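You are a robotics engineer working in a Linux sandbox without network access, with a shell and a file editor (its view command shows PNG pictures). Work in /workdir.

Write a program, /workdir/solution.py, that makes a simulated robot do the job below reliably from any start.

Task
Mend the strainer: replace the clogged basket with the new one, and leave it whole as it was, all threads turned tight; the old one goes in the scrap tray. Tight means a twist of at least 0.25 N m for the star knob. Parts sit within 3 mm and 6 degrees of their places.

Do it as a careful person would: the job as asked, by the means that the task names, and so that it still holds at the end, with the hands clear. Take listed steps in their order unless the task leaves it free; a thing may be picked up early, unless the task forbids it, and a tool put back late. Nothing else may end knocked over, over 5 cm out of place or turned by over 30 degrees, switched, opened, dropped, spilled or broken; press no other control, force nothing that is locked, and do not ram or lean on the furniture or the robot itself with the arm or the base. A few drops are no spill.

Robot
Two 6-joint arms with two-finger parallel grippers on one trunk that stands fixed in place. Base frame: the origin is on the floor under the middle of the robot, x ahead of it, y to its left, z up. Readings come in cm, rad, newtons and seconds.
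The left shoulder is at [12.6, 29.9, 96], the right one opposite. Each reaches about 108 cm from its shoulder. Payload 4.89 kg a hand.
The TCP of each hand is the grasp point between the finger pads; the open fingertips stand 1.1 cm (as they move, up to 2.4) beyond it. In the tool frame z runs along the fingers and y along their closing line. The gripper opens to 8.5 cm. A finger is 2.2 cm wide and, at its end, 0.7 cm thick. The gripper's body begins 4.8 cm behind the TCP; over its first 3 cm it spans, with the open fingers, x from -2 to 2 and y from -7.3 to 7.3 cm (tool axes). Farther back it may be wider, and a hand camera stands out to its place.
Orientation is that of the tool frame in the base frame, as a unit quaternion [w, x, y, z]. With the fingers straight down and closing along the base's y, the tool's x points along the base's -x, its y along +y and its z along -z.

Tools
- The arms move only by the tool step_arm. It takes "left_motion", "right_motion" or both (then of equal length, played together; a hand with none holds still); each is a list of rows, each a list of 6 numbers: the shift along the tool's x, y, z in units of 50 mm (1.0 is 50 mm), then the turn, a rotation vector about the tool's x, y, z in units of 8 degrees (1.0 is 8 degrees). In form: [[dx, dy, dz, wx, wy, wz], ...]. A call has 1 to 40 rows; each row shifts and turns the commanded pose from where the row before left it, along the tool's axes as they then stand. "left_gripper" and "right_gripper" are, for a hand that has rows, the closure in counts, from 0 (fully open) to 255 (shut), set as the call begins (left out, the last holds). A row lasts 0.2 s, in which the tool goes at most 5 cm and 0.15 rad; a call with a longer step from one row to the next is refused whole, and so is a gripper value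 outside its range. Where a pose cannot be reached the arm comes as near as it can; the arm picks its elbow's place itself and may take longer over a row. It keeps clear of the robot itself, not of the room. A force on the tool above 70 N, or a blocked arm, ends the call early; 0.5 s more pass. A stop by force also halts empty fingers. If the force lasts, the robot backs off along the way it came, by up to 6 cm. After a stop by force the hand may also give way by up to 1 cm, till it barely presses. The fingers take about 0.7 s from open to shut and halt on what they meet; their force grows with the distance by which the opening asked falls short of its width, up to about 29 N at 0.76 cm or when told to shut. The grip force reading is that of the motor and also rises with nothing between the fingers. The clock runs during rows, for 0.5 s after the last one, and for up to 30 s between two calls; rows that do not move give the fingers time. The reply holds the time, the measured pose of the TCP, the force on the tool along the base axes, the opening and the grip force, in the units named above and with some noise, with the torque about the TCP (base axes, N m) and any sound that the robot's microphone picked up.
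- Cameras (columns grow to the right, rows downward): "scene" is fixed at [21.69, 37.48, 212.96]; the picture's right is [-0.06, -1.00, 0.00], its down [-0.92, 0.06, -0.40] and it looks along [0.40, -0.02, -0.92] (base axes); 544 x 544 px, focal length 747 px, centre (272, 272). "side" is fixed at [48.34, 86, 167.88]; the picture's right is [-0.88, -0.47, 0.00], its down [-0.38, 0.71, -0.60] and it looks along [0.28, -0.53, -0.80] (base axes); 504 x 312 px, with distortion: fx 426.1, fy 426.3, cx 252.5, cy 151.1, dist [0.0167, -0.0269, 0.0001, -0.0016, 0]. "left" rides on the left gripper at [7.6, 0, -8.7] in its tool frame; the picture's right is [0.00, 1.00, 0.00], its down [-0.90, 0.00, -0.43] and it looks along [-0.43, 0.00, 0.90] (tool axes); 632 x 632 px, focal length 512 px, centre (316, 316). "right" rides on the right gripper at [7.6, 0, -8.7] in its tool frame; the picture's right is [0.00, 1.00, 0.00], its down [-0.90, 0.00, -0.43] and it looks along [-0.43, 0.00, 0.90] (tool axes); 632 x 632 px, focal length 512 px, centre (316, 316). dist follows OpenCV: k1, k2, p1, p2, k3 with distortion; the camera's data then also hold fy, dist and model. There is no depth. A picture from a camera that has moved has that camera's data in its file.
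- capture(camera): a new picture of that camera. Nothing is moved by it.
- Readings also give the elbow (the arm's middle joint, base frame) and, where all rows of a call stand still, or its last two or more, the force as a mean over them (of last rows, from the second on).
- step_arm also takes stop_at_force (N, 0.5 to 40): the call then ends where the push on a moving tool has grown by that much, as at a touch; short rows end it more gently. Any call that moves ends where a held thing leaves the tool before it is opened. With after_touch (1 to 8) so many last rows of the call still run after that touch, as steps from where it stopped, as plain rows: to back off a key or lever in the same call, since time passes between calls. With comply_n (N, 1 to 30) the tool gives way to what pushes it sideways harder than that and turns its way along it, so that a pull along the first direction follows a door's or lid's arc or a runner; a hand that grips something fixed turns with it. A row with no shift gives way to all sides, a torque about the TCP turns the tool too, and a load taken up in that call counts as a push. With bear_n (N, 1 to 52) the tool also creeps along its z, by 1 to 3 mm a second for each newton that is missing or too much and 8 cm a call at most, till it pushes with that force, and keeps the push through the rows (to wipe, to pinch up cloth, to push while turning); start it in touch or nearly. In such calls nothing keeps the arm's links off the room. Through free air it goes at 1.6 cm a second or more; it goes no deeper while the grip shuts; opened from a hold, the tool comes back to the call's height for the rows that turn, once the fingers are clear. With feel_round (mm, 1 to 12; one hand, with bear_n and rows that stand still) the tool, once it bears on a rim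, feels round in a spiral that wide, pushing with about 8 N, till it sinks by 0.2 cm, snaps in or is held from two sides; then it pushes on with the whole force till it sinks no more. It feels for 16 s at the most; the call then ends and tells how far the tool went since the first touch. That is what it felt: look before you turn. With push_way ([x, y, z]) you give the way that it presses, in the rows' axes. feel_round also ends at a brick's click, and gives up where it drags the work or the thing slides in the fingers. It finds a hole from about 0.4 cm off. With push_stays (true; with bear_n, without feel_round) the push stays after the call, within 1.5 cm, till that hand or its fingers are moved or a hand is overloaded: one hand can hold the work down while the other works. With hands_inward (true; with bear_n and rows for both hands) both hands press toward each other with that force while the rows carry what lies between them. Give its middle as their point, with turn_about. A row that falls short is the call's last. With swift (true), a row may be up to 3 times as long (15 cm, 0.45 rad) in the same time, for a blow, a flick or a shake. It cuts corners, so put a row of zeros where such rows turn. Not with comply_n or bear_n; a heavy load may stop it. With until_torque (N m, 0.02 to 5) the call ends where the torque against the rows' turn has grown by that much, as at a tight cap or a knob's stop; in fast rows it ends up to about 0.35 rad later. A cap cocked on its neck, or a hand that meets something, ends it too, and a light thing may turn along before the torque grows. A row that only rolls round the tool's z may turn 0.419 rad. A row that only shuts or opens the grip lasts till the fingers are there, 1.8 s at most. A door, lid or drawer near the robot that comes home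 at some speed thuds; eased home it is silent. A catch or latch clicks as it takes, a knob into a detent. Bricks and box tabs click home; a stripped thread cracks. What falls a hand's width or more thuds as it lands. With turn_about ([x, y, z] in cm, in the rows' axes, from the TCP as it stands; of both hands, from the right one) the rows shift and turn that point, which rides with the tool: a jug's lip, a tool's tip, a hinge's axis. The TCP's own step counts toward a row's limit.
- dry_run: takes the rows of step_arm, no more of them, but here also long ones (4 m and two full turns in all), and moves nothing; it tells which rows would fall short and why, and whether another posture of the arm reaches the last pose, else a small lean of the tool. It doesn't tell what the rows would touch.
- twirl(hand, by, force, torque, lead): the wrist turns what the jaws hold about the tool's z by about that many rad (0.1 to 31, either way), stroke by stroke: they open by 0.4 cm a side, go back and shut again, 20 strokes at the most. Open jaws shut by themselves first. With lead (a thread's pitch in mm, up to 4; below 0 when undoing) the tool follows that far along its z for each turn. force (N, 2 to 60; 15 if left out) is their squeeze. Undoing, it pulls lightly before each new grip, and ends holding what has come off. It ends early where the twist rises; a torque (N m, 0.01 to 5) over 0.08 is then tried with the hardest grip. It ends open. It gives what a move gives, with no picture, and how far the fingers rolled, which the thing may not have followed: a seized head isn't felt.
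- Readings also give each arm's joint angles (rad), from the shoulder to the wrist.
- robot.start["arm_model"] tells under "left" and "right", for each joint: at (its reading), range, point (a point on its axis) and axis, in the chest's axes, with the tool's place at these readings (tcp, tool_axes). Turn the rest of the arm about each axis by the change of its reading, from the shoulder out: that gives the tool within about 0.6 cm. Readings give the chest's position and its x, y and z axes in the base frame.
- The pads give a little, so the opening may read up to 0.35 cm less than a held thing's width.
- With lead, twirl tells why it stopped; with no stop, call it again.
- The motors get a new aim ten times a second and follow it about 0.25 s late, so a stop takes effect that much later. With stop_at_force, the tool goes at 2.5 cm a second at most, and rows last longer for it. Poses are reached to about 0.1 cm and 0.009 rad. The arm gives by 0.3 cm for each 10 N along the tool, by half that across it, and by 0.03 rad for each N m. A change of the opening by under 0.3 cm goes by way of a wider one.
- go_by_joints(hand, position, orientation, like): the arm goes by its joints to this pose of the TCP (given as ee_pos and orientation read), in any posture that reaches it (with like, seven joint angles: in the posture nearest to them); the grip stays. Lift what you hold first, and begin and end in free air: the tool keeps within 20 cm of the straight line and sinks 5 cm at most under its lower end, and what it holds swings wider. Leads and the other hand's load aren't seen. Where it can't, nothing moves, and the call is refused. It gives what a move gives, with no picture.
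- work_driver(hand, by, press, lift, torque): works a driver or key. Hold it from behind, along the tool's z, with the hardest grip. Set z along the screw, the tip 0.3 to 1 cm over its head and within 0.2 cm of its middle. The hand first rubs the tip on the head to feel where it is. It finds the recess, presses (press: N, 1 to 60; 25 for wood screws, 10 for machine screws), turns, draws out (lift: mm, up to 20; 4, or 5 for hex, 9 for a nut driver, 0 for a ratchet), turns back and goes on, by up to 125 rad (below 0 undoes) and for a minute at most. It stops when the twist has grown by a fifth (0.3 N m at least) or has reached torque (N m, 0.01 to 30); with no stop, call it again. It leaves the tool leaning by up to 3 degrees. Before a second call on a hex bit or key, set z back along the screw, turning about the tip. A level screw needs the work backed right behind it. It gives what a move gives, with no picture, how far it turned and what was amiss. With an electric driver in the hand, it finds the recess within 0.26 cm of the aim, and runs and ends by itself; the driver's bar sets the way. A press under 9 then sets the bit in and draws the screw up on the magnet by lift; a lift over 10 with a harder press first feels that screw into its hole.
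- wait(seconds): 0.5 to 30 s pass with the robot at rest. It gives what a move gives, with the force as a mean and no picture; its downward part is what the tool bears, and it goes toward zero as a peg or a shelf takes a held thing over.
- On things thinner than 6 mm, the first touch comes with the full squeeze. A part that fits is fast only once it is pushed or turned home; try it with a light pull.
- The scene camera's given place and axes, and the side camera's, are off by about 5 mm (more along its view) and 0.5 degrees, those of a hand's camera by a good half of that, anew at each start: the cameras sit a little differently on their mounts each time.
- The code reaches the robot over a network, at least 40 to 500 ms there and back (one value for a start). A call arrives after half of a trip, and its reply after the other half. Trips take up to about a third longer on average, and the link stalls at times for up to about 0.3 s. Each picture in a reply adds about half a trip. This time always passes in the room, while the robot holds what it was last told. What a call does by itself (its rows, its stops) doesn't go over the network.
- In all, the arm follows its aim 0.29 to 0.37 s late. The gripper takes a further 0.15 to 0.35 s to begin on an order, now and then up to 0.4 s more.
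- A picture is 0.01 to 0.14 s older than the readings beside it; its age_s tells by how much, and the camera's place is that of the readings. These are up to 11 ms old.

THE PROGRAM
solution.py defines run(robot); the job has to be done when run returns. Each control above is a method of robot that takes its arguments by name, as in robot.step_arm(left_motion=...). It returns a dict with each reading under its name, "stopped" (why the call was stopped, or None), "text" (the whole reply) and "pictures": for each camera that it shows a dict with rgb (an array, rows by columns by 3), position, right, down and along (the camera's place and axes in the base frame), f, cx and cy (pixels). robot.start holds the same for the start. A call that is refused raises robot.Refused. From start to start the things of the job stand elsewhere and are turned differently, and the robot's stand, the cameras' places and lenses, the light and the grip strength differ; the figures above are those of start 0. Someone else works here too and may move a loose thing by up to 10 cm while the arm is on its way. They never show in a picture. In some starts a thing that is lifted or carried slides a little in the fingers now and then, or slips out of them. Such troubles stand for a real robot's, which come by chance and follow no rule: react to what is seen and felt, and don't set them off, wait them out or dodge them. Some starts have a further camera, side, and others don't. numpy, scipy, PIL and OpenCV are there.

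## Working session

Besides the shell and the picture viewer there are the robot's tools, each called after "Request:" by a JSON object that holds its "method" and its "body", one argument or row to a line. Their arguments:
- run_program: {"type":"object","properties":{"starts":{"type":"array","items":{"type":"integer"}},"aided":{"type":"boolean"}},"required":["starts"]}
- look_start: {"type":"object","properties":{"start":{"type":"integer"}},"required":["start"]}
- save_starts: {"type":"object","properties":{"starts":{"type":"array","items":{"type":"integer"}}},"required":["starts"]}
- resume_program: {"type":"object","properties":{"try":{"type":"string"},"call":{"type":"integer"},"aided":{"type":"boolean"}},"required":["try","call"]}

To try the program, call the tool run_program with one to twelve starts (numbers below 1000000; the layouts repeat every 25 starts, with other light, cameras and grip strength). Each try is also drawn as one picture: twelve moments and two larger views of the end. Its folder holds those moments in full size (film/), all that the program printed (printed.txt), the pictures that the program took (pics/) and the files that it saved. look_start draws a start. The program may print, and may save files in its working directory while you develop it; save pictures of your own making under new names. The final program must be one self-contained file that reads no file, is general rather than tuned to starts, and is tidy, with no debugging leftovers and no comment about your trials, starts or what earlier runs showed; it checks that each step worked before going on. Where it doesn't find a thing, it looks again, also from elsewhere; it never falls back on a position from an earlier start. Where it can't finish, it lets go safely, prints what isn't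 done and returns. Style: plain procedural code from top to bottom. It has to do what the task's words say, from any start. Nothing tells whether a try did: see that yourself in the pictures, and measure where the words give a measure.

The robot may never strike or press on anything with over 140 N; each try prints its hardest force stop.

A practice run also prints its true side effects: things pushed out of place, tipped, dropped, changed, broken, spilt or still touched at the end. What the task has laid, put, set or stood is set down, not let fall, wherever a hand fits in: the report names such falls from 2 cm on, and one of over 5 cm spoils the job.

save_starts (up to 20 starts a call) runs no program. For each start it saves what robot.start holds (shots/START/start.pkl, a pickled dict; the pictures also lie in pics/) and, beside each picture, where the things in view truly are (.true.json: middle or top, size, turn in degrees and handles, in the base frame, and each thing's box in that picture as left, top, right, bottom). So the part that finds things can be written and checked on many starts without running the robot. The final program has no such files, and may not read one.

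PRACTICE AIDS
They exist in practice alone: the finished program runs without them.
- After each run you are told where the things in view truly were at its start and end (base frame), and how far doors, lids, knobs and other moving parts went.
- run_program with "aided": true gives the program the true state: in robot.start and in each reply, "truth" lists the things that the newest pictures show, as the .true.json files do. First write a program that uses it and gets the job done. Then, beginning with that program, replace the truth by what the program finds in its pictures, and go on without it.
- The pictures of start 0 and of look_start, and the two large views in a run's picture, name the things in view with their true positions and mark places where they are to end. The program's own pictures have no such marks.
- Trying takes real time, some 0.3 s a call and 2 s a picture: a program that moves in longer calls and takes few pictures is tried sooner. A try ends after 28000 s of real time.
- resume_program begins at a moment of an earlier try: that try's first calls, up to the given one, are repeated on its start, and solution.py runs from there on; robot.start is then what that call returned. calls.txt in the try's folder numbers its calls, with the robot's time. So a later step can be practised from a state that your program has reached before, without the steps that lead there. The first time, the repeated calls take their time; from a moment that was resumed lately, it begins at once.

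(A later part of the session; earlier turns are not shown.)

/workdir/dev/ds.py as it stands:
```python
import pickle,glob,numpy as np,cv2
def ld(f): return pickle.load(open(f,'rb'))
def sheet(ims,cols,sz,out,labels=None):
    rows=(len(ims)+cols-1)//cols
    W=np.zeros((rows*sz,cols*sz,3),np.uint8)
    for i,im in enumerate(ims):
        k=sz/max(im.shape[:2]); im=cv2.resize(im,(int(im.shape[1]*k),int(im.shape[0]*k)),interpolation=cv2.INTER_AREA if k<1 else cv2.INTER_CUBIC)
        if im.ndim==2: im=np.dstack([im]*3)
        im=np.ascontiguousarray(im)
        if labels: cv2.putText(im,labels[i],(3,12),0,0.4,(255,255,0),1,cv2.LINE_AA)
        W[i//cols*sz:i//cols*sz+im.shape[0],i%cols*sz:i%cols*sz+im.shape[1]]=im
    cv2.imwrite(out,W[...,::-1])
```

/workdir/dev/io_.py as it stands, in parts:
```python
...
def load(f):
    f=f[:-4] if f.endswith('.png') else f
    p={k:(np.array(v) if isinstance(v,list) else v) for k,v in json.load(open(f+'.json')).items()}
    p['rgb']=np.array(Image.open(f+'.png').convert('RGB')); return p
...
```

```bash
cd /workdir/dev; cat part1.py; cat trace.py
```

```text
"""Mends the strainer: knob off, lid off, clogged basket into the scrap tray, new basket in, lid on, knob tight.

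Lengths are in cm and angles in degrees. A pose is a pair (position, axes). A part's position is the middle of
its foot, and its z axis points to its top. Parts are found by fitting their outlines to the edges in a picture.
RuntimeError marks a setback, after which the step is tried anew; LookupError marks a step that can't be done.
"""
import cv2
import numpy as np
from scipy import ndimage
from scipy.spatial.transform import Rotation

UP = np.array([0.0, 0.0, 1.0])
LEVEL = np.eye(3)

# Outlines of the turned shapes, as (radius, height).
BASKET = [(0.9, 0), (2.71, 0), (2.71, 5.7), (2.71, 6.88), (2.44, 6.9), (2.44, 0.3), (0.9, 0.3)]
OUTLINE = {
    "knob": [(0.4, 0), (0.95, 0), (0.95, 1.6), (2.0, 1.6), (2.0, 2.7), (1.84, 2.9), (0, 2.9), (0, 1.5), (0.4, 1.5)],
    "lid": [(3.0, 0), (3.4, 0), (3.4, 0.62), (4.2, 0.62), (4.2, 1.23), (3.5, 1.23), (3.5, 2.9), (3.1, 3.3),
            (1.6, 3.3), (1.6, 4.7), (1.5, 4.8), (0.45, 4.8), (0.45, 2.9), (3.0, 2.9)],
    "old basket": BASKET,
    "new basket": BASKET,
    "housing": [(0, 0.8), (3.8, 0.8), (3.8, 5.35), (4.2, 5.35), (4.2, 6.3), (3.6, 6.3), (3.6, 5.4), (3.0, 5.4),
                (3.0, 1.3), (0.4, 1.3), (0.4, 11.5), (0.3, 11.65), (0, 11.65)],
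    "pipe": [(0.94, 3.3), (1.41, 3.3), (1.41, 6.7), (2.45, 6.7), (2.45, 7.5), (0.94, 7.5)],
}
PLATE = (6.18, 5.18, 0.7)       # the housing's foot: half length, half width, height
BOLT = (5.0, 4.0, 0.82, 0.74)   # a bolt hole in that plate: x, y, height, radius
TRAY = (8.5, 6.5, 4.0, 0.4)     # half length, half width, height of the rim, height of the floor
PIPE_HEIGHT = 3.27
STUD_TOP = 11.65
LID_ROOF = 2.9

# seat: the height of a part's foot in the housing. rests: the leans of its axis at which it can lie on the bench.
# tips_up: the leans from which it comes upright by itself. grips, the usual one first: the width between the pads,
# the height on the part that they aim at, and a height that the fingertips stay above.
BASKET_FACTS = dict(seat=1.3, rests=(0, 90, 180), tips_up=(12,), grips=[
    dict(width=5.4, hold=6.2, stop=5.15), dict(width=5.4, hold=5.0), dict(width=5.4, hold=1.9),
    dict(width=6.9, hold=3.45, endwise=True)])
PART = {
    "knob": dict(seat=10.5, rests=(0, 54, 90, 180), tips_up=(), grips=[
        dict(width=4.35, hold=2.15, stop=0.75), dict(width=1.9, hold=0.1)]),
    "lid": dict(seat=5.7, rests=(0, 136.5, 180), tips_up=(20, 35, 50), grips=[
        dict(width=3.2, hold=4.05, stop=3.35), dict(width=7.0, hold=2.55), dict(width=6.8, hold=0.3)]),
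    "old basket": BASKET_FACTS,
    "new basket": BASKET_FACTS,
}
STEPS = [("knob", "bench"), ("lid", "bench"), ("old basket", "tray"),
         ("new basket", "housing"), ("lid", "housing"), ("knob", "housing")]

PITCH = 1.25            # of the stud's thread, in mm
TIGHT = 0.5             # the twist that the knob gets, in N m; twice the least that counts as tight
GOOD_FIT = 0.42         # the least share of a part's edges that a picture has to show
BENCH_GUESS = 74.0      # where the search for the bench's height begins
LONGEST_STRETCH = 80.5  # from the shoulder to the forearm's end
CELL = 0.25             # of the grid on which the bench is mapped
GRID = np.stack(np.meshgrid(np.arange(20, 145, CELL), np.arange(-100, 105, CELL), indexing="ij"), -1)
SECTIONS = {}           # the outlines as filled masks, made when first needed


# ---------------------------------------------------------------- geometry

def turn(vector):
    return Rotation.from_rotvec(np.radians(vector)).as_matrix()


def turn_vector(axes):
    return np.degrees(Rotation.from_matrix(axes).as_rotvec())


def angle_between(a, b):
    return np.degrees(np.arccos(np.clip(np.dot(a, b), -1, 1)))


def compose(outer, inner):
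    return outer[0] + outer[1] @ inner[0], outer[1] @ inner[1]


def inverse(pose):
    return -pose[1].T @ pose[0], pose[1].T


def raised(pose, height):
    return pose[0] + height * UP, pose[1]


def backed(pose, distance):
    return pose[0] - distance * pose[1][:, 2], pose[1]


def apart(a, b):
    return np.hypot(a[0] - b[0], a[1] - b[1])


def lattice(*ranges):
    return np.stack(np.meshgrid(*ranges, indexing="ij"), -1).reshape(-1, len(ranges)).astype(float)


def span(half, step):
    return step * np.arange(-round(half / step), round(half / step) + 1)


def level_shifts(reach, step):
    return lattice(span(reach, step), span(reach, step), [0])


def middle(name, pose):
    return pose[0] + pose[1][:, 2] * max(z for _, z in OUTLINE[name]) / 2


def radius_of(name):
    return max(r for r, _ in OUTLINE[name])


def lean(pose):
    return angle_between(pose[1][:, 2], UP)


def extent(name, pose):
    """The heights of a part's lowest and highest points."""
    r, z = np.transpose(OUTLINE[name])
    along, across = z * pose[1][2, 2], r * np.hypot(*pose[1][:2, 2])
    return pose[0][2] + (along - across).min(), pose[0][2] + (along + across).max()


def resting(name, axes, spot):
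    """The pose of a part that is turned like this and rests with its middle over the spot."""
    pose = np.zeros(3), axes
    return np.array(spot) - [*middle(name, pose)[:2], extent(name, pose)[0]], axes


# ---------------------------------------------------------------- shapes

def lobes(angle):
    return 1 + 0.077 * np.cos(7 * angle)


def ring(centre, radius, spacing, lobed=False):
    angle = np.linspace(0, 2 * np.pi, max(10, int(2 * np.pi * radius / spacing)), endpoint=False) + [[0], [0.001]]
    r = radius * lobes(angle) if lobed else radius
    points = centre + np.stack([r * np.cos(angle), r * np.sin(angle), 0 * angle], -1)
    return points[0], points[1] - points[0]


def line(start, end, spacing):
    way = np.subtract(end, start)
    n = max(1, int(np.linalg.norm(way) / spacing))
    return start + np.outer((np.arange(n) + 0.5) / n, way), np.tile(way, (n, 1))


def shape_edges(name, eye, spacing):
    """Curves (points, tangents) along a shape's corners and, as seen from the eye, along its sides."""
    curves = []
    outline = OUTLINE[name]
    for (r, z), (next_r, next_z) in zip(outline, outline[1:] + outline[:1]):
        lobed = name == "knob" and r > 1.5
        if r > 0:
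            curves.append(ring(z * UP, r, spacing, lobed))
        if r == next_r and next_z > z + 0.4 and 0 < r < np.hypot(*eye[:2]) and not lobed:
            for angle in np.arctan2(eye[1], eye[0]) + np.arccos(r / np.hypot(*eye[:2])) * np.array([-1, 1]):
                side = r * np.array([np.cos(angle), np.sin(angle), 0])
                curves.append(line(side + z * UP, side + next_z * UP, spacing))
    if name == "housing":
        for s in (-1, 1):
            curves.append(line(np.multiply(PLATE, (s, -1, 1)), np.multiply(PLATE, (s, 1, 1)), spacing))
            curves += [ring(np.multiply(BOLT[:3], (s, t, 1)), BOLT[3], spacing / 2) for t in (-1, 1)]
            origin, axes = PIPE_HEIGHT * UP, turn([0, 90 * s, 0])
            pipe = shape_edges("pipe", (eye - origin) @ axes, spacing)
            curves += [(origin + points @ axes.T, tangents @ axes.T) for points, tangents in pipe]
    return curves


def in_outline(name, radius, height):
    if name not in SECTIONS:
        section = np.zeros((650, 250), np.uint8)
        cv2.fillPoly(section, [np.int32(np.round(np.array(OUTLINE[name]) * 50) + (0, 5))], 1)
        SECTIONS[name] = cv2.erode(section, np.ones((3, 3), np.uint8)) > 0
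    row, column = np.clip(height * 50 + 5.5, 0, 649), np.minimum(radius * 50 + 0.5, 249)
    return SECTIONS[name][row.astype(int), column.astype(int)]


def in_shape(name, points):
    x, y, z = np.moveaxis(points, -1, 0)
    radius = np.hypot(x, y)
    if name == "knob":
        radius = np.where(z > 1.55, radius / lobes(np.arctan2(y, x)), radius)
    solid = in_outline(name, radius, z)
    if name == "housing":
        solid |= (abs(x) < PLATE[0]) & (abs(y) < PLATE[1]) & (z < PLATE[2] - 0.02)
        solid |= in_outline("pipe", np.hypot(y, z - PIPE_HEIGHT), abs(x))
    return solid


def fingertip(opening):
    """How far the fingers reach beyond the TCP."""
    return np.interp(opening, [0, 3.1, 4.3, 5.3, 6.8, 8.5], [2.4, 2.37, 2.23, 2.06, 1.7, 1.1])


# ---------------------------------------------------------------- pictures

def project(pic, points):
    d = (points - pic["position"]) @ pic["axes"]
    return d[..., :2] / np.maximum(d[..., 2:], 0.5) * pic["f"] + (pic["cx"] - 0.5, pic["cy"] - 0.5)


def sample(image, uv):
    flat = uv.reshape(-1, 2).astype(np.float32)
    padded = np.concatenate([flat, np.zeros((1000 - len(flat) % 1000, 2), np.float32)]).reshape(-1, 1000, 2)
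    values = cv2.remap(image, padded, None, cv2.INTER_LINEAR)
    return values.reshape((-1,) + image.shape[2:])[:len(flat)].reshape(uv.shape[:-1] + image.shape[2:])


def prepare(raw):
    return dict(raw, position=np.array(raw["position"], float),
                axes=np.column_stack([raw["right"], raw["down"], raw["along"]]))


def remounted(pic, error):
    return dict(pic, position=pic["position"] + pic["axes"] @ error[:3], axes=pic["axes"] @ turn(error[3:]))


def add_edges(pic, tool, opening):
    """Adds to a hand camera's picture where the fingers leave it clear, and the way that its edges run."""
    clear = np.zeros(pic["rgb"].shape[:2], np.uint8)
    clear[3:-3, 3:-3] = 1
    tip = fingertip(opening)
    pad, finger, knuckle = (1.2, (-0.1, 1), (-4.2, 0.1)), (1.2, (0.3, 1.6), (-4.2, -1.5)), (2, (0.2, 3.2), (-7.5, -3.9))
    for half, across, along in (pad, finger, knuckle):
        box = lattice((-half, half), opening / 2 + np.array(across), tip + np.array(along))
        for side in (-1, 1):
            corners = project(pic, tool[0] + (box * (1, side, 1)) @ tool[1].T)
            cv2.fillConvexPoly(clear, cv2.convexHull(np.int32(corners)), 0)
    tone = np.log(cv2.GaussianBlur(pic["rgb"].astype(np.float32), (0, 0), 0.9) + 25)
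    slope = (cv2.Sobel(tone, cv2.CV_32F, 1, 0) + 1j * cv2.Sobel(tone, cv2.CV_32F, 0, 1)) / 8
    doubled = (slope ** 2).mean(2)
    doubled *= clear / (abs(doubled) + 0.02 ** 2)
    field = np.float32(np.dstack([doubled.real, doubled.imag]))
    return dict(pic, clear=np.float32(clear), tone=tone, field=cv2.GaussianBlur(field, (0, 0), 2.0))


def add_colours(pic):
    """Adds the lightness and a mask for the colour of each kind of thing, all measured against the bench's wood."""
    rgb = cv2.GaussianBlur(pic["rgb"].astype(np.float32), (0, 0), 0.8) + 4
    channels = np.log([rgb[..., 0] / rgb[..., 1], rgb[..., 1] / rgb[..., 2], rgb.mean(2)])
    wood_tone = np.array([0.25, 0.39, 4.8])
    for tolerance in (0.15, 0.05, 0.05, 0.05):
        wood = (abs(channels[:2] - wood_tone[:2, None, None]) < tolerance).all(0) & (channels[2] > 4)
        if wood.sum() > 500:
            wood_tone = np.median(channels[:, wood], axis=1)
    red, yellow, light = channels - wood_tone[:, None, None]
    grey = np.clip(-yellow / 0.12, 0, 1) * (red > -0.35) * (red < 0.1)
    brown = (yellow > 0) & (red > -0.08) & (red < 0.65)
    return dict(pic, light=light, mask={
        "wood": (abs(red) < 0.09) & (yellow > -0.09) & (yellow < 0.15) & (light > -0.8),
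        "card": (grey == 1) & (light > -0.3),
        "tray": red > 0.7,
        "housing": (red < -0.33) & (yellow > -0.3),
        "knob": (grey == 1) * np.clip(-light / 0.6, 0.25, 1),
        "lid": (grey == 1) * np.clip(1.6 + light, 0.25, 1),
        "new basket": grey,
        "old basket": brown * np.clip(-light / 0.8, 0.25, 1)})


def top_view(pic, image, height):
    return sample(np.float32(image), project(pic, np.dstack([GRID, np.full(GRID.shape[:2], height)])))


def on_grid(plan, points):
    index = np.round((np.asarray(points)[..., :2] - GRID[0, 0]) / CELL).astype(int)
    return plan[np.clip(index[..., 0], 0, plan.shape[0] - 1), np.clip(index[..., 1], 0, plan.shape[1] - 1)]


def distances_from(point):
    return np.hypot(GRID[..., 0] - point[0], GRID[..., 1] - point[1])


def ring_mean(plan, inner, outer):
    radius = np.hypot(*np.meshgrid(span(outer, CELL), span(outer, CELL)))
    kernel = np.float32((radius >= inner) & (radius <= outer))
    return cv2.filter2D(np.float32(plan), -1, kernel / kernel.sum())


def peaks(score, least, count, spacing=7):
    found = []
    while len(found) < count and score.max() > least:
        found.append(GRID[np.unravel_index(score.argmax(), score.shape)])
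        score = score * (distances_from(found[-1]) > spacing)
    return found


def room_in(mask):
    return ndimage.distance_transform_edt(mask) * CELL


def hull(mask):
    if not mask.any():
        return mask
    return cv2.fillConvexPoly(np.uint8(mask), cv2.convexHull(cv2.findNonZero(np.uint8(mask))), 1) > 0


def largest(mask):
    labels, _ = ndimage.label(mask)
    return mask & (labels == np.bincount(labels.ravel(), mask.ravel()).argmax())


# ---------------------------------------------------------------- fitting shapes to pictures

def visible_edges(pic, name, pose, spacing, others):
    """The edge points and tangents, in the part's own frame, that neither it, the others nor the fingers hide."""
    curves = shape_edges(name, (pic["position"] - pose[0]) @ pose[1], spacing)
    points, tangents = (np.concatenate(c) for c in zip(*curves))
    world = pose[0] + points @ pose[1].T
    keep = np.arange(len(world))
    if pic["clear"] is not None:
        keep = keep[sample(pic["clear"], project(pic, world)) > 0.5]
    steps = np.float32(np.r_[np.arange(0.06, 7, 0.13), np.arange(7, 13, 0.4)])[:, None]
    near = [(other, there) for other, there in others.items() if other != name and apart(there[0], pose[0]) < 13]
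    for other, (p, R) in [(name, pose)] + near:
        start = np.float32((world[keep] - p) @ R)
        ray = np.float32((pic["position"] - p) @ R) - start
        ray /= np.linalg.norm(ray, axis=1, keepdims=True)
        keep = keep[~in_shape(other, start[:, None] + steps * ray[:, None]).any(1)]
    return points[keep], tangents[keep] / np.linalg.norm(tangents[keep], axis=1, keepdims=True)


def edges_in_picture(pic, pose, points, tangents):
    uv = project(pic, pose[0] + points @ pose[1].T)
    along = project(pic, pose[0] + (points + 0.01 * tangents) @ pose[1].T) - uv
    return uv, along[:, ::-1] * (1, -1) / (np.linalg.norm(along, axis=1, keepdims=True) + 1e-9)


def best_shift(pic, name, pose, shifts, others):
    """The score and the pose at that one of the shifts where most edges lie along the part's."""
    points, tangents = visible_edges(pic, name, pose, 0.35, others)
    nx, ny = edges_in_picture(pic, pose, points, tangents)[1].T
    field = sample(pic["field"], project(pic, pose[0] + points @ pose[1].T + shifts[:, None]))
    scores = (field[..., 0] @ (nx ** 2 - ny ** 2) + field[..., 1] @ (2 * nx * ny)) / (len(points) + 30)
    return scores.max(), (pose[0] + shifts[scores.argmax()], pose[1])


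def match_edges(pic, name, pose, reach, others):
    """For each edge point of the part, the picture's edge within so many pixels, and how distinct that is."""
    points, tangents = visible_edges(pic, name, pose, 0.2, others)
    uv, normals = edges_in_picture(pic, pose, points, tangents)
    steps = span(reach + 1.5, 0.5)
    across, along = uv[:, None] + steps[:, None] * normals[:, None], (normals[:, ::-1] * (1, -1))[:, None]
    tone = sum(sample(pic["tone"], across + k * along) for k in (-2, -1, 0, 1, 2)) / 5
    slope = np.linalg.norm(tone[:, 2:] - tone[:, :-2], axis=-1) / np.sqrt(3)
    before, here, after = slope[:, :-2], slope[:, 1:-1], slope[:, 2:]
    is_edge = (here > before) & (here >= after)
    offsets = is_edge * (steps[2:-2] + 0.25 * (before - after) / np.minimum(before - 2 * here + after, -1e-9))
    strength = is_edge * here ** 2 / (here ** 2 + 0.015 ** 2)
    best = np.arange(len(uv)), (strength * np.sqrt(here) * np.exp(-(steps[2:-2] / reach) ** 2)).argmax(1)
    return points, uv + offsets[best][:, None] * normals, normals, strength[best]


def refine(pics, name, pose, spread, others, frame=LEVEL, seen=None):
    """Fits a pose to the edges in the pictures; returns the fit's quality, the pose and the cameras' error.

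    spread tells how far the part may be shifted (3) and turned (3) in the frame, and spun on its axis (1).
    Six more let the camera sit off on its mount. seen may give the pose at which each picture shows the part.
    """
    spread = np.array(spread, float)
    free = np.flatnonzero(spread)
    centre = middle(name, pose)

    def state(x):
        T = frame @ turn(x[3:6]) @ frame.T
        moved = centre + T @ (pose[0] - centre) + frame @ x[:3], T @ pose[1] @ turn(x[6] * UP)
        return moved, [remounted(pic, x[7:]) for pic in pics] if len(x) > 7 else pics

    def errors(x):
        (p, R), views = state(x)
        return np.concatenate([((project(pic, p + points @ R.T) - targets) * normals).sum(1)
                               for pic, (points, targets, normals, _) in zip(views, matches)])

    x = np.zeros(len(spread))
    for reach in (5, 4, 3, 2.5, 2):
        moved, views = state(x)
        first = seen is not None and not x.any()
        matches = [match_edges(pic, name, seen[i] if first else moved, reach, others) for i, pic in enumerate(views)]
        strength = np.concatenate([match[3] for match in matches])
        for scale in (20, 10, 5, 2.5, 1.5) if first else (0.3 * reach,) * 3:
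            error = errors(x)
            slopes = np.column_stack([100 * (errors(x + nudge) - error) for nudge in np.diag(0.01 * spread)[free]])
            weight = 0.2 * strength / (1 + (error / scale) ** 2)
            x[free] -= spread[free] * np.linalg.solve(slopes.T @ (weight[:, None] * slopes) + np.eye(len(free)),
                                                      slopes.T @ (weight * error) + x[free] / spread[free])
    return (strength * np.exp(-(errors(x) / 1.2) ** 2)).sum() / (len(strength) + 15), state(x)[0], x[7:]


def plausibility(pic, name, pose, others):
    """1 if most of the part is in view and the picture has its colour there, less as far as that isn't so."""
    points, _ = visible_edges(pic, name, pose, 0.35, others)
    whole, _ = visible_edges(dict(pic, clear=None), name, pose, 0.35, {})
    uv = project(pic, 0.25 * middle(name, pose) + 0.75 * (pose[0] + points @ pose[1].T))
    clear = sample(pic["clear"], uv)
    colour = sample(np.float32(pic["mask"][name] > 0.2), uv) @ clear / (clear.sum() + 1)
    return min(1, colour / 0.55) * min(1, len(points) / len(whole) / 0.55)


def fit(pic, name, guesses, shifts, spread, others, frame=LEVEL, count=3):
    """Tries all guesses at all shifts and refines the best few; returns the best quality and its pose."""
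    rough = sorted((best_shift(pic, name, guess, shifts, others) for guess in guesses), key=lambda r: -r[0])
    fits = [refine([pic], name, pose, spread, others, frame)[:2] for _, pose in rough[:count]]
    if name in PART:
        fits = [(quality * plausibility(pic, name, pose, others), pose) for quality, pose in fits]
    return max(fits, key=lambda r: r[0])


def spins(name, pose, step=6.5):
    return [(pose[0], pose[1] @ turn(spin * UP)) for spin in (np.arange(0, 51, step) if name == "knob" else [0])]


def fit_near(pic, name, pose, reach, heights, others):
    guesses = [raised(guess, height) for guess in spins(name, pose) for height in heights]
    return fit(pic, name, guesses, level_shifts(reach, 0.13), (0.5, 0.5, 0.2, 2, 2, 5, 5 * (name == "knob")), others)


def fit_held(pic, name, tool, grip, others):
    """The pads keep a part centred between them, but it may slide along them and swing about their closing line."""
    pads = np.array([0, 0, 1.3])
    swung = [compose((pads, turn([0, swing, 0])), (grip[0] - pads, grip[1])) for swing in span(15, 5)]
    guesses = [guess for pose in swung for guess in spins(name, compose(tool, pose))]
    shifts = lattice(span(1.0, 0.08), span(0.1, 0.1), 0.4 + span(1.1, 0.1)) @ tool[1].T
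    return fit(pic, name, guesses, shifts, (0.3, 0.1, 0.3, 1, 4, 1, 5 * (name == "knob")), others, tool[1], 4)


def attitudes(leans, step):
    return [turn(yaw * UP) @ turn([0, tilt, 0]) for tilt in leans
            for yaw in np.linspace(0, 360, 1 + int(360 / step * np.sin(np.radians(tilt))), endpoint=False)]


def fit_around(pic, name, poses, others):
    guesses = [guess for pose in poses for guess in spins(name, pose, 13)]
    spread = (0.5, 0.5, 0.7, 5, 5, 6, 7 * (name == "knob"))
    return fit(pic, name, guesses, level_shifts(2.5, 0.25), spread, others, count=8)


TRACE = {"n": 0}


def trace(*items, pic=None, show=None):
    def text(x):
        if isinstance(x, np.ndarray): return "[" + " ".join("%.2f" % v for v in x.ravel()) + "]"
        if isinstance(x, (float, np.floating)): return "%.2f" % x
        if isinstance(x, (list, tuple)): return "(" + " ".join(text(v) for v in x) + ")"
        return str(x)
    job = TRACE["job"]
    tag = ""
    if pic is not None:
        import pickle
        TRACE["n"] += 1
        tag = " #%d" % TRACE["n"]
        keep = {k: v for k, v in pic.items() if k in ("position", "axes", "f", "cx", "cy")}
        keep["png"] = cv2.imencode(".png", pic["rgb"])[1]
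        pickle.dump(dict(pic=keep, show=show, tool=tool_pose(job), opening=opening(job), poses=dict(job["poses"]), text=" ".join(text(x) for x in items), bench=job["bench"]), open("t%03d.pkl" % TRACE["n"], "wb"))
    if items[0] == "==":
        TRACE["step"] = items
    if items[0] in ("==", "!!"):
        import pickle
        state = {k: v for k, v in job.items() if k not in ("robot", "reply", "overviews")}
        state["card"] = np.float16(state["card"])
        import gzip
        with gzip.open("state%04d.pkl.gz" % job["reply"]["clock"], "wb", 1) as f:
            pickle.dump(state, f)
    with open("trace.txt", "a") as f:
        f.write("%5.0f %s%s\n" % (job["reply"]["clock"], " ".join(text(x) for x in items), tag))


def trace_start(job, steps):
    TRACE["job"] = job
    return job, steps
```

```bash
cd /workdir/dev; cat pl.py; echo -----; cat pl2.py; echo -----; cat mkres2.py; echo -----; cat mkres.py; echo ----; cat tv.py; ls ../runs/028_start6012 | head -80
```

```text
from tv import *
import sol,types,gzip,pickle
sol.trace=lambda *a,**k:None
def statejob(run,t,n):
    job=pickle.load(gzip.open(min(glob.glob(f"../runs/{run}/state*.gz"), key=lambda f: abs(int(f[-11:-7]) - int(t)))))
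    k=int(run.split('start')[1])%25; st=ld(f'../shots/{k}/start.pkl')
    job=dict(dict(robot=types.SimpleNamespace(start=st),reply=st,tried=[],overviews={}),**job); job['card']=np.float32(job['card']); job['held']=None
    d=tl(run,n); job['poses']=d['poses']; name,pose=d['show']; job['poses'][name]=pose
    return job,name,pose
if __name__=='__main__':
  for run,t,n in (('016_start4005',410,24),('016_start4013',528,40)):
    job,name,pose=statejob(run,t,n); H=height_map(job,name); ahead=heading(job,pose[0])
    print(run,name,pose[0].round(1),pose[1][:,2].round(2),'ahead',round(ahead),'card at',on_grid(job['card'],middle(name,pose)))
    for site in PART[name]['grips']:
        out=[]
        for sw,tilt in grasp_attitudes(job,name,pose,site):
            ax=tool_axes(ahead+sw,tilt); f=deepest_grasp(job,name,pose,site,ax,0.8,H)
            if f and tilt%15==10: out.append('%d/%d:d%.1f r%d s%d'%(sw,tilt,f[1],in_reach(job,f[0]),righting_tilt(compose(inverse(f[0]),pose))))
        print(' ',site,out)
    if run.endswith('5'):
        im=np.uint8(np.clip((height_map(job)-74)*12,0,255)); im=np.dstack([im,im,np.maximum(im,80*job['wood']).astype(np.uint8)])[::-1,::-1]
        cv2.imwrite('/tmp/v/b.png',im)
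-----
from pl import *
for run,t,n in (('024_start4010',616,20),('016_start4013',528,40)):
    job,name,pose=statejob(run,t,n); H=height_map(job,name); ahead=heading(job,pose[0])
    print(run,name,pose[0].round(1),pose[1][:,2].round(2),'low',extent(name,pose)[0]-job['bench'],{k:v[0].round(1).tolist() for k,v in job['poses'].items()})
    for site in PART[name]['grips']:
        for sw,tilt in grasp_attitudes(job,name,pose,site):
            axes=tool_axes(ahead+sw,tilt)
            width, tip = site["width"], fingertip(site["width"])
            stops = [(width / 2 + 0.6, site["stop"])] if "stop" in site else []
            rings = [ring(z * UP, r, 0.2)[0] for r, z in OUTLINE[name] + stops]
            hold = pose[0] + site["hold"] * pose[1][:, 2]
            x, y, z = ((pose[0] + np.vstack(rings) @ pose[1].T - hold) @ axes).T
            beside = (abs(x) < 1.15) & (abs(y) > width / 2 + 0.25)
            depth = min(tip, z[beside].min(initial=9) - 0.15, z[abs(x) < 2.2].min() + tip + 4.4)
            g=backed((hold, axes), tip - depth)
            if depth>0: print('  ',site['width'],round(sw),tilt,'depth %.2f'%depth,'room',[round(clearance(job,g,w,H),2) for w in (width,min(width+.8,8.5))],in_reach(job,g),in_reach(job,backed(g,4.5)),deepest_grasp(job,name,pose,site,axes,0.8,H) is not None)
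-----
"""usage: mkres2.py RUN TIME STEP -> builds solution.py for resuming at the setback logged at TIME, prints the call number"""
import sys, subprocess
run,t,step=sys.argv[1:4]
calls=[l.split() for l in open(f'../runs/{run}/calls.txt')]
c=min(calls,key=lambda c:abs(float(c[1])-float(t))); print('call',c, 'next',calls[int(c[0]):int(c[0])+2])
subprocess.run(['python','mkres.py',run,t,step])
-----
"""usage: mkres.py RUN STATE_TIME BODYFILE|STEP [tNNN]  -> writes ../solution.py that resumes from that job state"""
import sys, pickle, gzip, base64, zlib, glob, os
import numpy as np
run, t, body = sys.argv[1:4]
job = pickle.load(gzip.open(min(glob.glob(f"../runs/{run}/state*.gz"), key=lambda f: abs(int(f[-11:-7]) - int(t)))))
k = int(run.split("start")[1]) % 25
extra = {}
if len(sys.argv) > 4:
    d = pickle.load(open(f"../runs/{run}/t%03d.pkl" % int(sys.argv[4]), "rb"))
    job["poses"] = d["poses"]; extra["show"] = d["show"]
blob = base64.b64encode(zlib.compress(pickle.dumps((job, extra)))).decode()
src = open("sol.py").read()
src += f'''

BLOB = "{blob}"


def trace_start(job, steps):
    import pickle, zlib, base64
    state, extra = pickle.loads(zlib.decompress(base64.b64decode(BLOB)))
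    job.update(state, held=None)
    job["card"] = np.float32(job["card"])
    job["aim"] = tool_pose(job)
    TRACE["job"] = job
    return job, steps[{int(body)}:]


def survey(job):
    free_hand(job)
'''
open("../solution.py", "w").write(src)
----
from ds import *
from sol import *
import sys
def tl(run,n):
    d=ld(glob.glob(f'../runs/{run}/t%03d.pkl'%n)[0]); p=dict(d['pic']); p['rgb']=cv2.imdecode(p.pop('png'),1)
    d['pic']=add_edges(add_colours(p),d['tool'],d['opening']); return d
def draw(pic,items,others={},k=2,crop=False):
    im=cv2.resize(pic['rgb'],None,fx=k,fy=k,interpolation=cv2.INTER_CUBIC)
    im=np.ascontiguousarray((255*(im/255.)**0.7).astype(np.uint8)); U=[]
    for (n,pose),col in zip(items,[(255,0,255),(0,255,255),(255,255,0),(0,255,0)]*3):
        pts,tn=visible_edges(pic,n,pose,0.2,others); V=project(pic,pose[0]+pts@pose[1].T); U+=list(V)
        for u in V: cv2.circle(im,tuple(np.int32(((u+.5)*k-.5)*16)),22,col,-1,cv2.LINE_AA,4)
    if crop and len(U):
        U=np.array(U); c=(U.min(0)+U.max(0))/2; h=(U.max(0)-U.min(0)).max()/2+40
        a=np.int32(np.maximum(c-h,0)*k); b=np.int32((c+h)*k); im=im[a[1]:b[1],a[0]:b[0]]
    return im
if __name__=='__main__':
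    ims=[];labs=[];crop='-c' in sys.argv; run=None
    for a in sys.argv[1:]:
        if a=='-c': continue
        if 'start' in a: run=a; continue
        d=tl(run,int(a)); ims.append(draw(d['pic'],[d['show']] if d['show'] else [],d['poses'],crop=crop)); labs.append(run+' #'+a+' '+d['text'][:50])
    c=min(len(ims),3 if len(ims)!=4 else 2); sheet(ims,c,1500//max(c,2),'/tmp/v/a.png',labs)
calls.txt
film
film.png
pics
printed.txt
solution.py
state0030.pkl.gz
state0264.pkl.gz
state0298.pkl.gz
state0342.pkl.gz
state0382.pkl.gz
state0420.pkl.gz
state0440.pkl.gz
state0511.pkl.gz
state0528.pkl.gz
state0545.pkl.gz
state0561.pkl.gz
state0578.pkl.gz
state0594.pkl.gz
state0611.pkl.gz
state0627.pkl.gz
state0644.pkl.gz
state0660.pkl.gz
state0677.pkl.gz
state0694.pkl.gz
state0710.pkl.gz
t001.pkl
t002.pkl
t003.pkl
t004.pkl
t005.pkl
t006.pkl
t007.pkl
t008.pkl
t009.pkl
t010.pkl
t011.pkl
t012.pkl
t013.pkl
t014.pkl
t015.pkl
t016.pkl
t017.pkl
t018.pkl
t019.pkl
t020.pkl
t021.pkl
t022.pkl
t023.pkl
t024.pkl
t025.pkl
t026.pkl
t027.pkl
t028.pkl
t029.pkl
t030.pkl
t031.pkl
t032.pkl
t033.pkl
t034.pkl
t035.pkl
t036.pkl
t037.pkl
t038.pkl
t039.pkl
t040.pkl
t041.pkl
t042.pkl
t043.pkl
t044.pkl
t045.pkl
t046.pkl
t047.pkl
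t048.pkl
t049.pkl
t050.pkl
t051.pkl
t052.pkl
t053.pkl
t054.pkl
```

```bash
cd /workdir/dev; python tv.py 028_start6012 36 37; sed -i "s/for run,t,n in .*/for run,t,n in ((sys.argv[1],int(sys.argv[2]),int(sys.argv[3])),):/" pl2.py; python pl2.py 028_start6012 511 37
```

```text
028_start6012 knob [ 82.1 -47.4  74.7] [-0.66 -0.43  0.61] low -0.05309244896146481 {'housing': [84.8, -22.1, 74.0], 'old basket': [98.5, -4.9, 74.3], 'lid': [84.9, -22.1, 79.7], 'new basket': [84.8, -22.0, 75.3], 'knob': [82.1, -47.4, 74.7]}
   4.35 -133 -55 depth 1.20 room [np.float64(-6.71), np.float64(-7.46)] True True False
   4.35 -133 -50 depth 1.20 room [np.float64(-6.49), np.float64(-7.27)] True True False
   4.35 -133 -45 depth 1.11 room [np.float64(-5.76), np.float64(-6.71)] True True False
   4.35 -133 -40 depth 1.05 room [np.float64(-5.52), np.float64(-6.08)] True True False
   4.35 -133 -35 depth 0.97 room [np.float64(-5.26), np.float64(-6.06)] True True False
   4.35 -133 -30 depth 0.92 room [np.float64(-5.32), np.float64(-5.68)] True True False
   4.35 -133 -25 depth 0.86 room [np.float64(-4.97), np.float64(-5.57)] True True False
   4.35 -133 -20 depth 0.82 room [np.float64(-4.87), np.float64(-5.81)] True True False
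   4.35 -133 -15 depth 0.77 room [np.float64(-4.67), np.float64(-5.7)] True True False
   4.35 -133 -10 depth 0.75 room [np.float64(-5.12), np.float64(-5.59)] True True False
   4.35 -133 -5 depth 0.72 room [np.float64(-5.0), np.float64(-5.47)] True True False
   4.35 -133 0 depth 0.71 room [np.float64(-4.68), np.float64(-5.31)] True True False
   4.35 -133 5 depth 0.68 room [np.float64(-4.75), np.float64(-5.38)] True True False
   4.35 -133 10 depth 0.68 room [np.float64(-4.59), np.float64(-5.68)] True True False
   4.35 -133 15 depth 0.76 room [np.float64(-5.28), np.float64(-5.84)] True True False
   4.35 -133 20 depth 0.93 room [np.float64(-5.51), np.float64(-6.07)] True True False
   4.35 -133 25 depth 1.20 room [np.float64(-5.57), np.float64(-6.53)] True True False
   4.35 -133 30 depth 2.22 room [np.float64(-6.45), np.float64(-7.29)] True True False
   4.35 -133 35 depth 2.22 room [np.float64(-6.38), np.float64(-7.43)] True True False
   4.35 -133 40 depth 2.22 room [np.float64(-6.65), np.float64(-7.57)] True False False
   4.35 -133 45 depth 2.22 room [np.float64(-7.06), np.float64(-7.83)] True False False
   4.35 47 -45 depth 2.22 room [np.float64(-7.06), np.float64(-7.83)] True False False
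   4.35 47 -40 depth 2.22 room [np.float64(-6.65), np.float64(-7.57)] True False False
   4.35 47 -35 depth 2.22 room [np.float64(-6.38), np.float64(-7.43)] True True False
   4.35 47 -30 depth 2.22 room [np.float64(-6.45), np.float64(-7.29)] True True False
   4.35 47 -25 depth 1.20 room [np.float64(-5.57), np.float64(-6.53)] True True False
   4.35 47 -20 depth 0.93 room [np.float64(-5.51), np.float64(-6.07)] True True False
   4.35 47 -15 depth 0.76 room [np.float64(-5.28), np.float64(-5.84)] True True False
   4.35 47 -10 depth 0.68 room [np.float64(-4.59), np.float64(-5.68)] True True False
   4.35 47 -5 depth 0.68 room [np.float64(-4.75), np.float64(-5.38)] True True False
   4.35 47 0 depth 0.71 room [np.float64(-4.68), np.float64(-5.31)] True True False
   4.35 47 5 depth 0.72 room [np.float64(-5.0), np.float64(-5.47)] True True False
   4.35 47 10 depth 0.75 room [np.float64(-5.12), np.float64(-5.59)] True True False
   4.35 47 15 depth 0.77 room [np.float64(-4.67), np.float64(-5.7)] True True False
   4.35 47 20 depth 0.82 room [np.float64(-4.87), np.float64(-5.81)] True True False
   4.35 47 25 depth 0.86 room [np.float64(-4.97), np.float64(-5.57)] True True False
   4.35 47 30 depth 0.92 room [np.float64(-5.32), np.float64(-5.68)] True True False
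   4.35 47 35 depth 0.97 room [np.float64(-5.26), np.float64(-6.06)] True True False
   4.35 47 40 depth 1.05 room [np.float64(-5.52), np.float64(-6.08)] True True False
   4.35 47 45 depth 1.11 room [np.float64(-5.76), np.float64(-6.71)] True True False
   4.35 47 50 depth 1.20 room [np.float64(-6.49), np.float64(-7.27)] True True False
   4.35 47 55 depth 1.20 room [np.float64(-6.71), np.float64(-7.46)] True True False
   1.9 -133 30 depth 2.38 room [np.float64(-4.91), np.float64(-6.39)] True True False
   1.9 -133 35 depth 2.38 room [np.float64(-5.74), np.float64(-5.87)] True True False
   1.9 -133 40 depth 2.38 room [np.float64(-6.82), np.float64(-6.82)] True False False
   1.9 -133 45 depth 2.38 room [np.float64(-8.12), np.float64(-8.12)] False False False
   1.9 -133 50 depth 1.60 room [np.float64(-9.85), np.float64(-9.85)] False False False
   1.9 -133 55 depth 1.21 room [np.float64(-11.2), np.float64(-11.2)] False False False
   1.9 47 -55 depth 1.21 room [np.float64(-11.2), np.float64(-11.2)] False False False
   1.9 47 -50 depth 1.60 room [np.float64(-9.85), np.float64(-9.85)] False False False
   1.9 47 -45 depth 2.38 room [np.float64(-8.12), np.float64(-8.12)] False False False
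   1.9 47 -40 depth 2.38 room [np.float64(-6.7), np.float64(-6.7)] True False False
   1.9 47 -35 depth 2.38 room [np.float64(-5.18), np.float64(-5.87)] True True False
   1.9 47 -30 depth 2.38 room [np.float64(-4.91), np.float64(-6.39)] True True False
```

View /tmp/v/a.png

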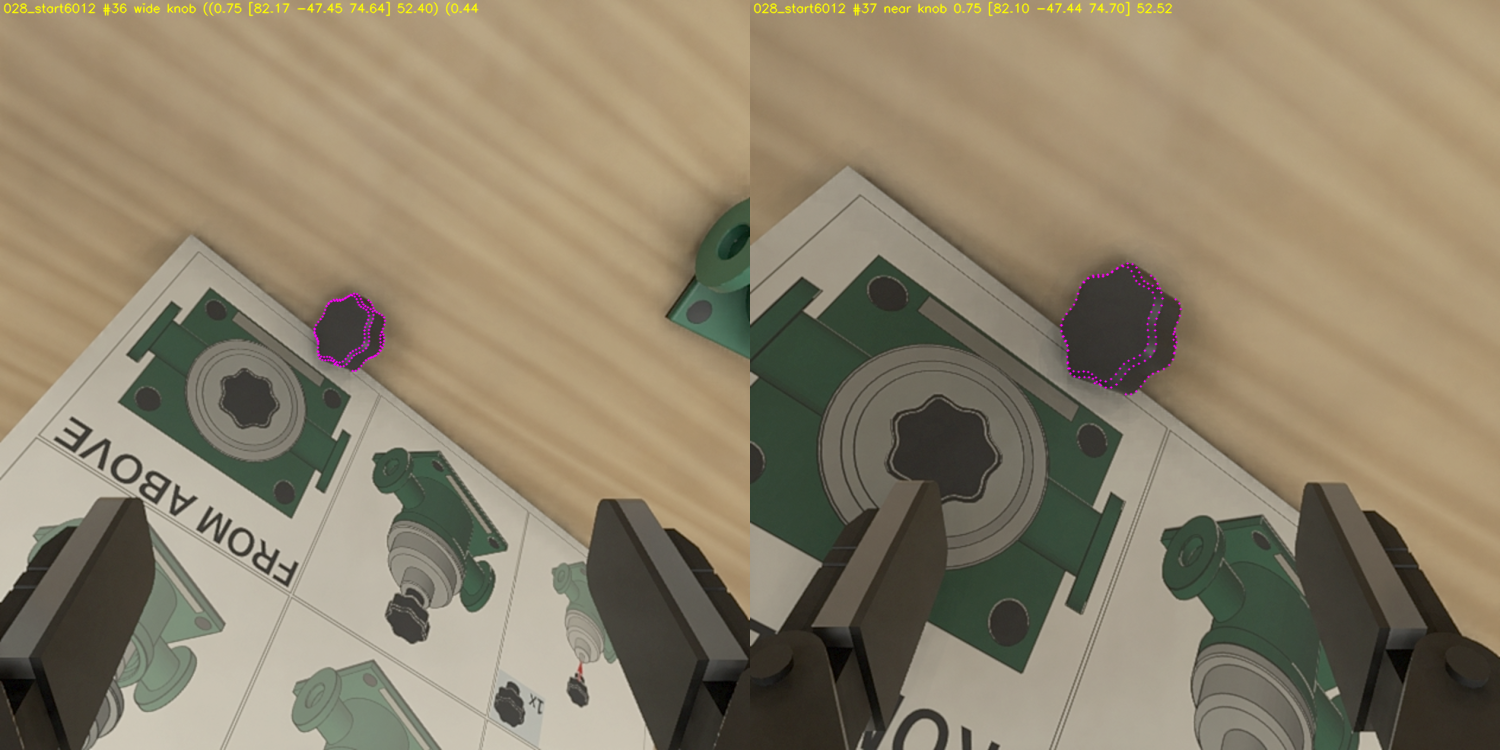

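```bash
cd /workdir; python - <<'E'
import json,glob
for k in range(25):
    for f in glob.glob(f'shots/{k}/pics/*scene*.true.json')+glob.glob(f'shots/{k}/*scene*.true.json'):
        d=json.load(open(f))
        items=d if isinstance(d,list) else d.get('things',d)
        for t in items:
            if isinstance(t,dict) and any(w in str(t.get('name','')) for w in ('card','leaf','sheet','manual')): print(k,t)
        break
E
ls shots/12 shots/12/pics
```

```text
9 {'name': 'leaflet', 'centre': [91.2, -57.5, 87.3], 'size': [42.0, 19.3, 26.5], 'yaw': -121.0, 'tilt': 0, 'foot_top_z': [74.0, 100.5], 'box': [0, 281, 255, 485]}
shots/12:
pics
start.pkl

shots/12/pics:
000_left.json
000_left.png
000_left.true.json
000_right.json
000_right.png
000_right.true.json
000_scene.json
000_scene.png
000_scene.true.json
000_side.json
000_side.png
000_side.true.json
```

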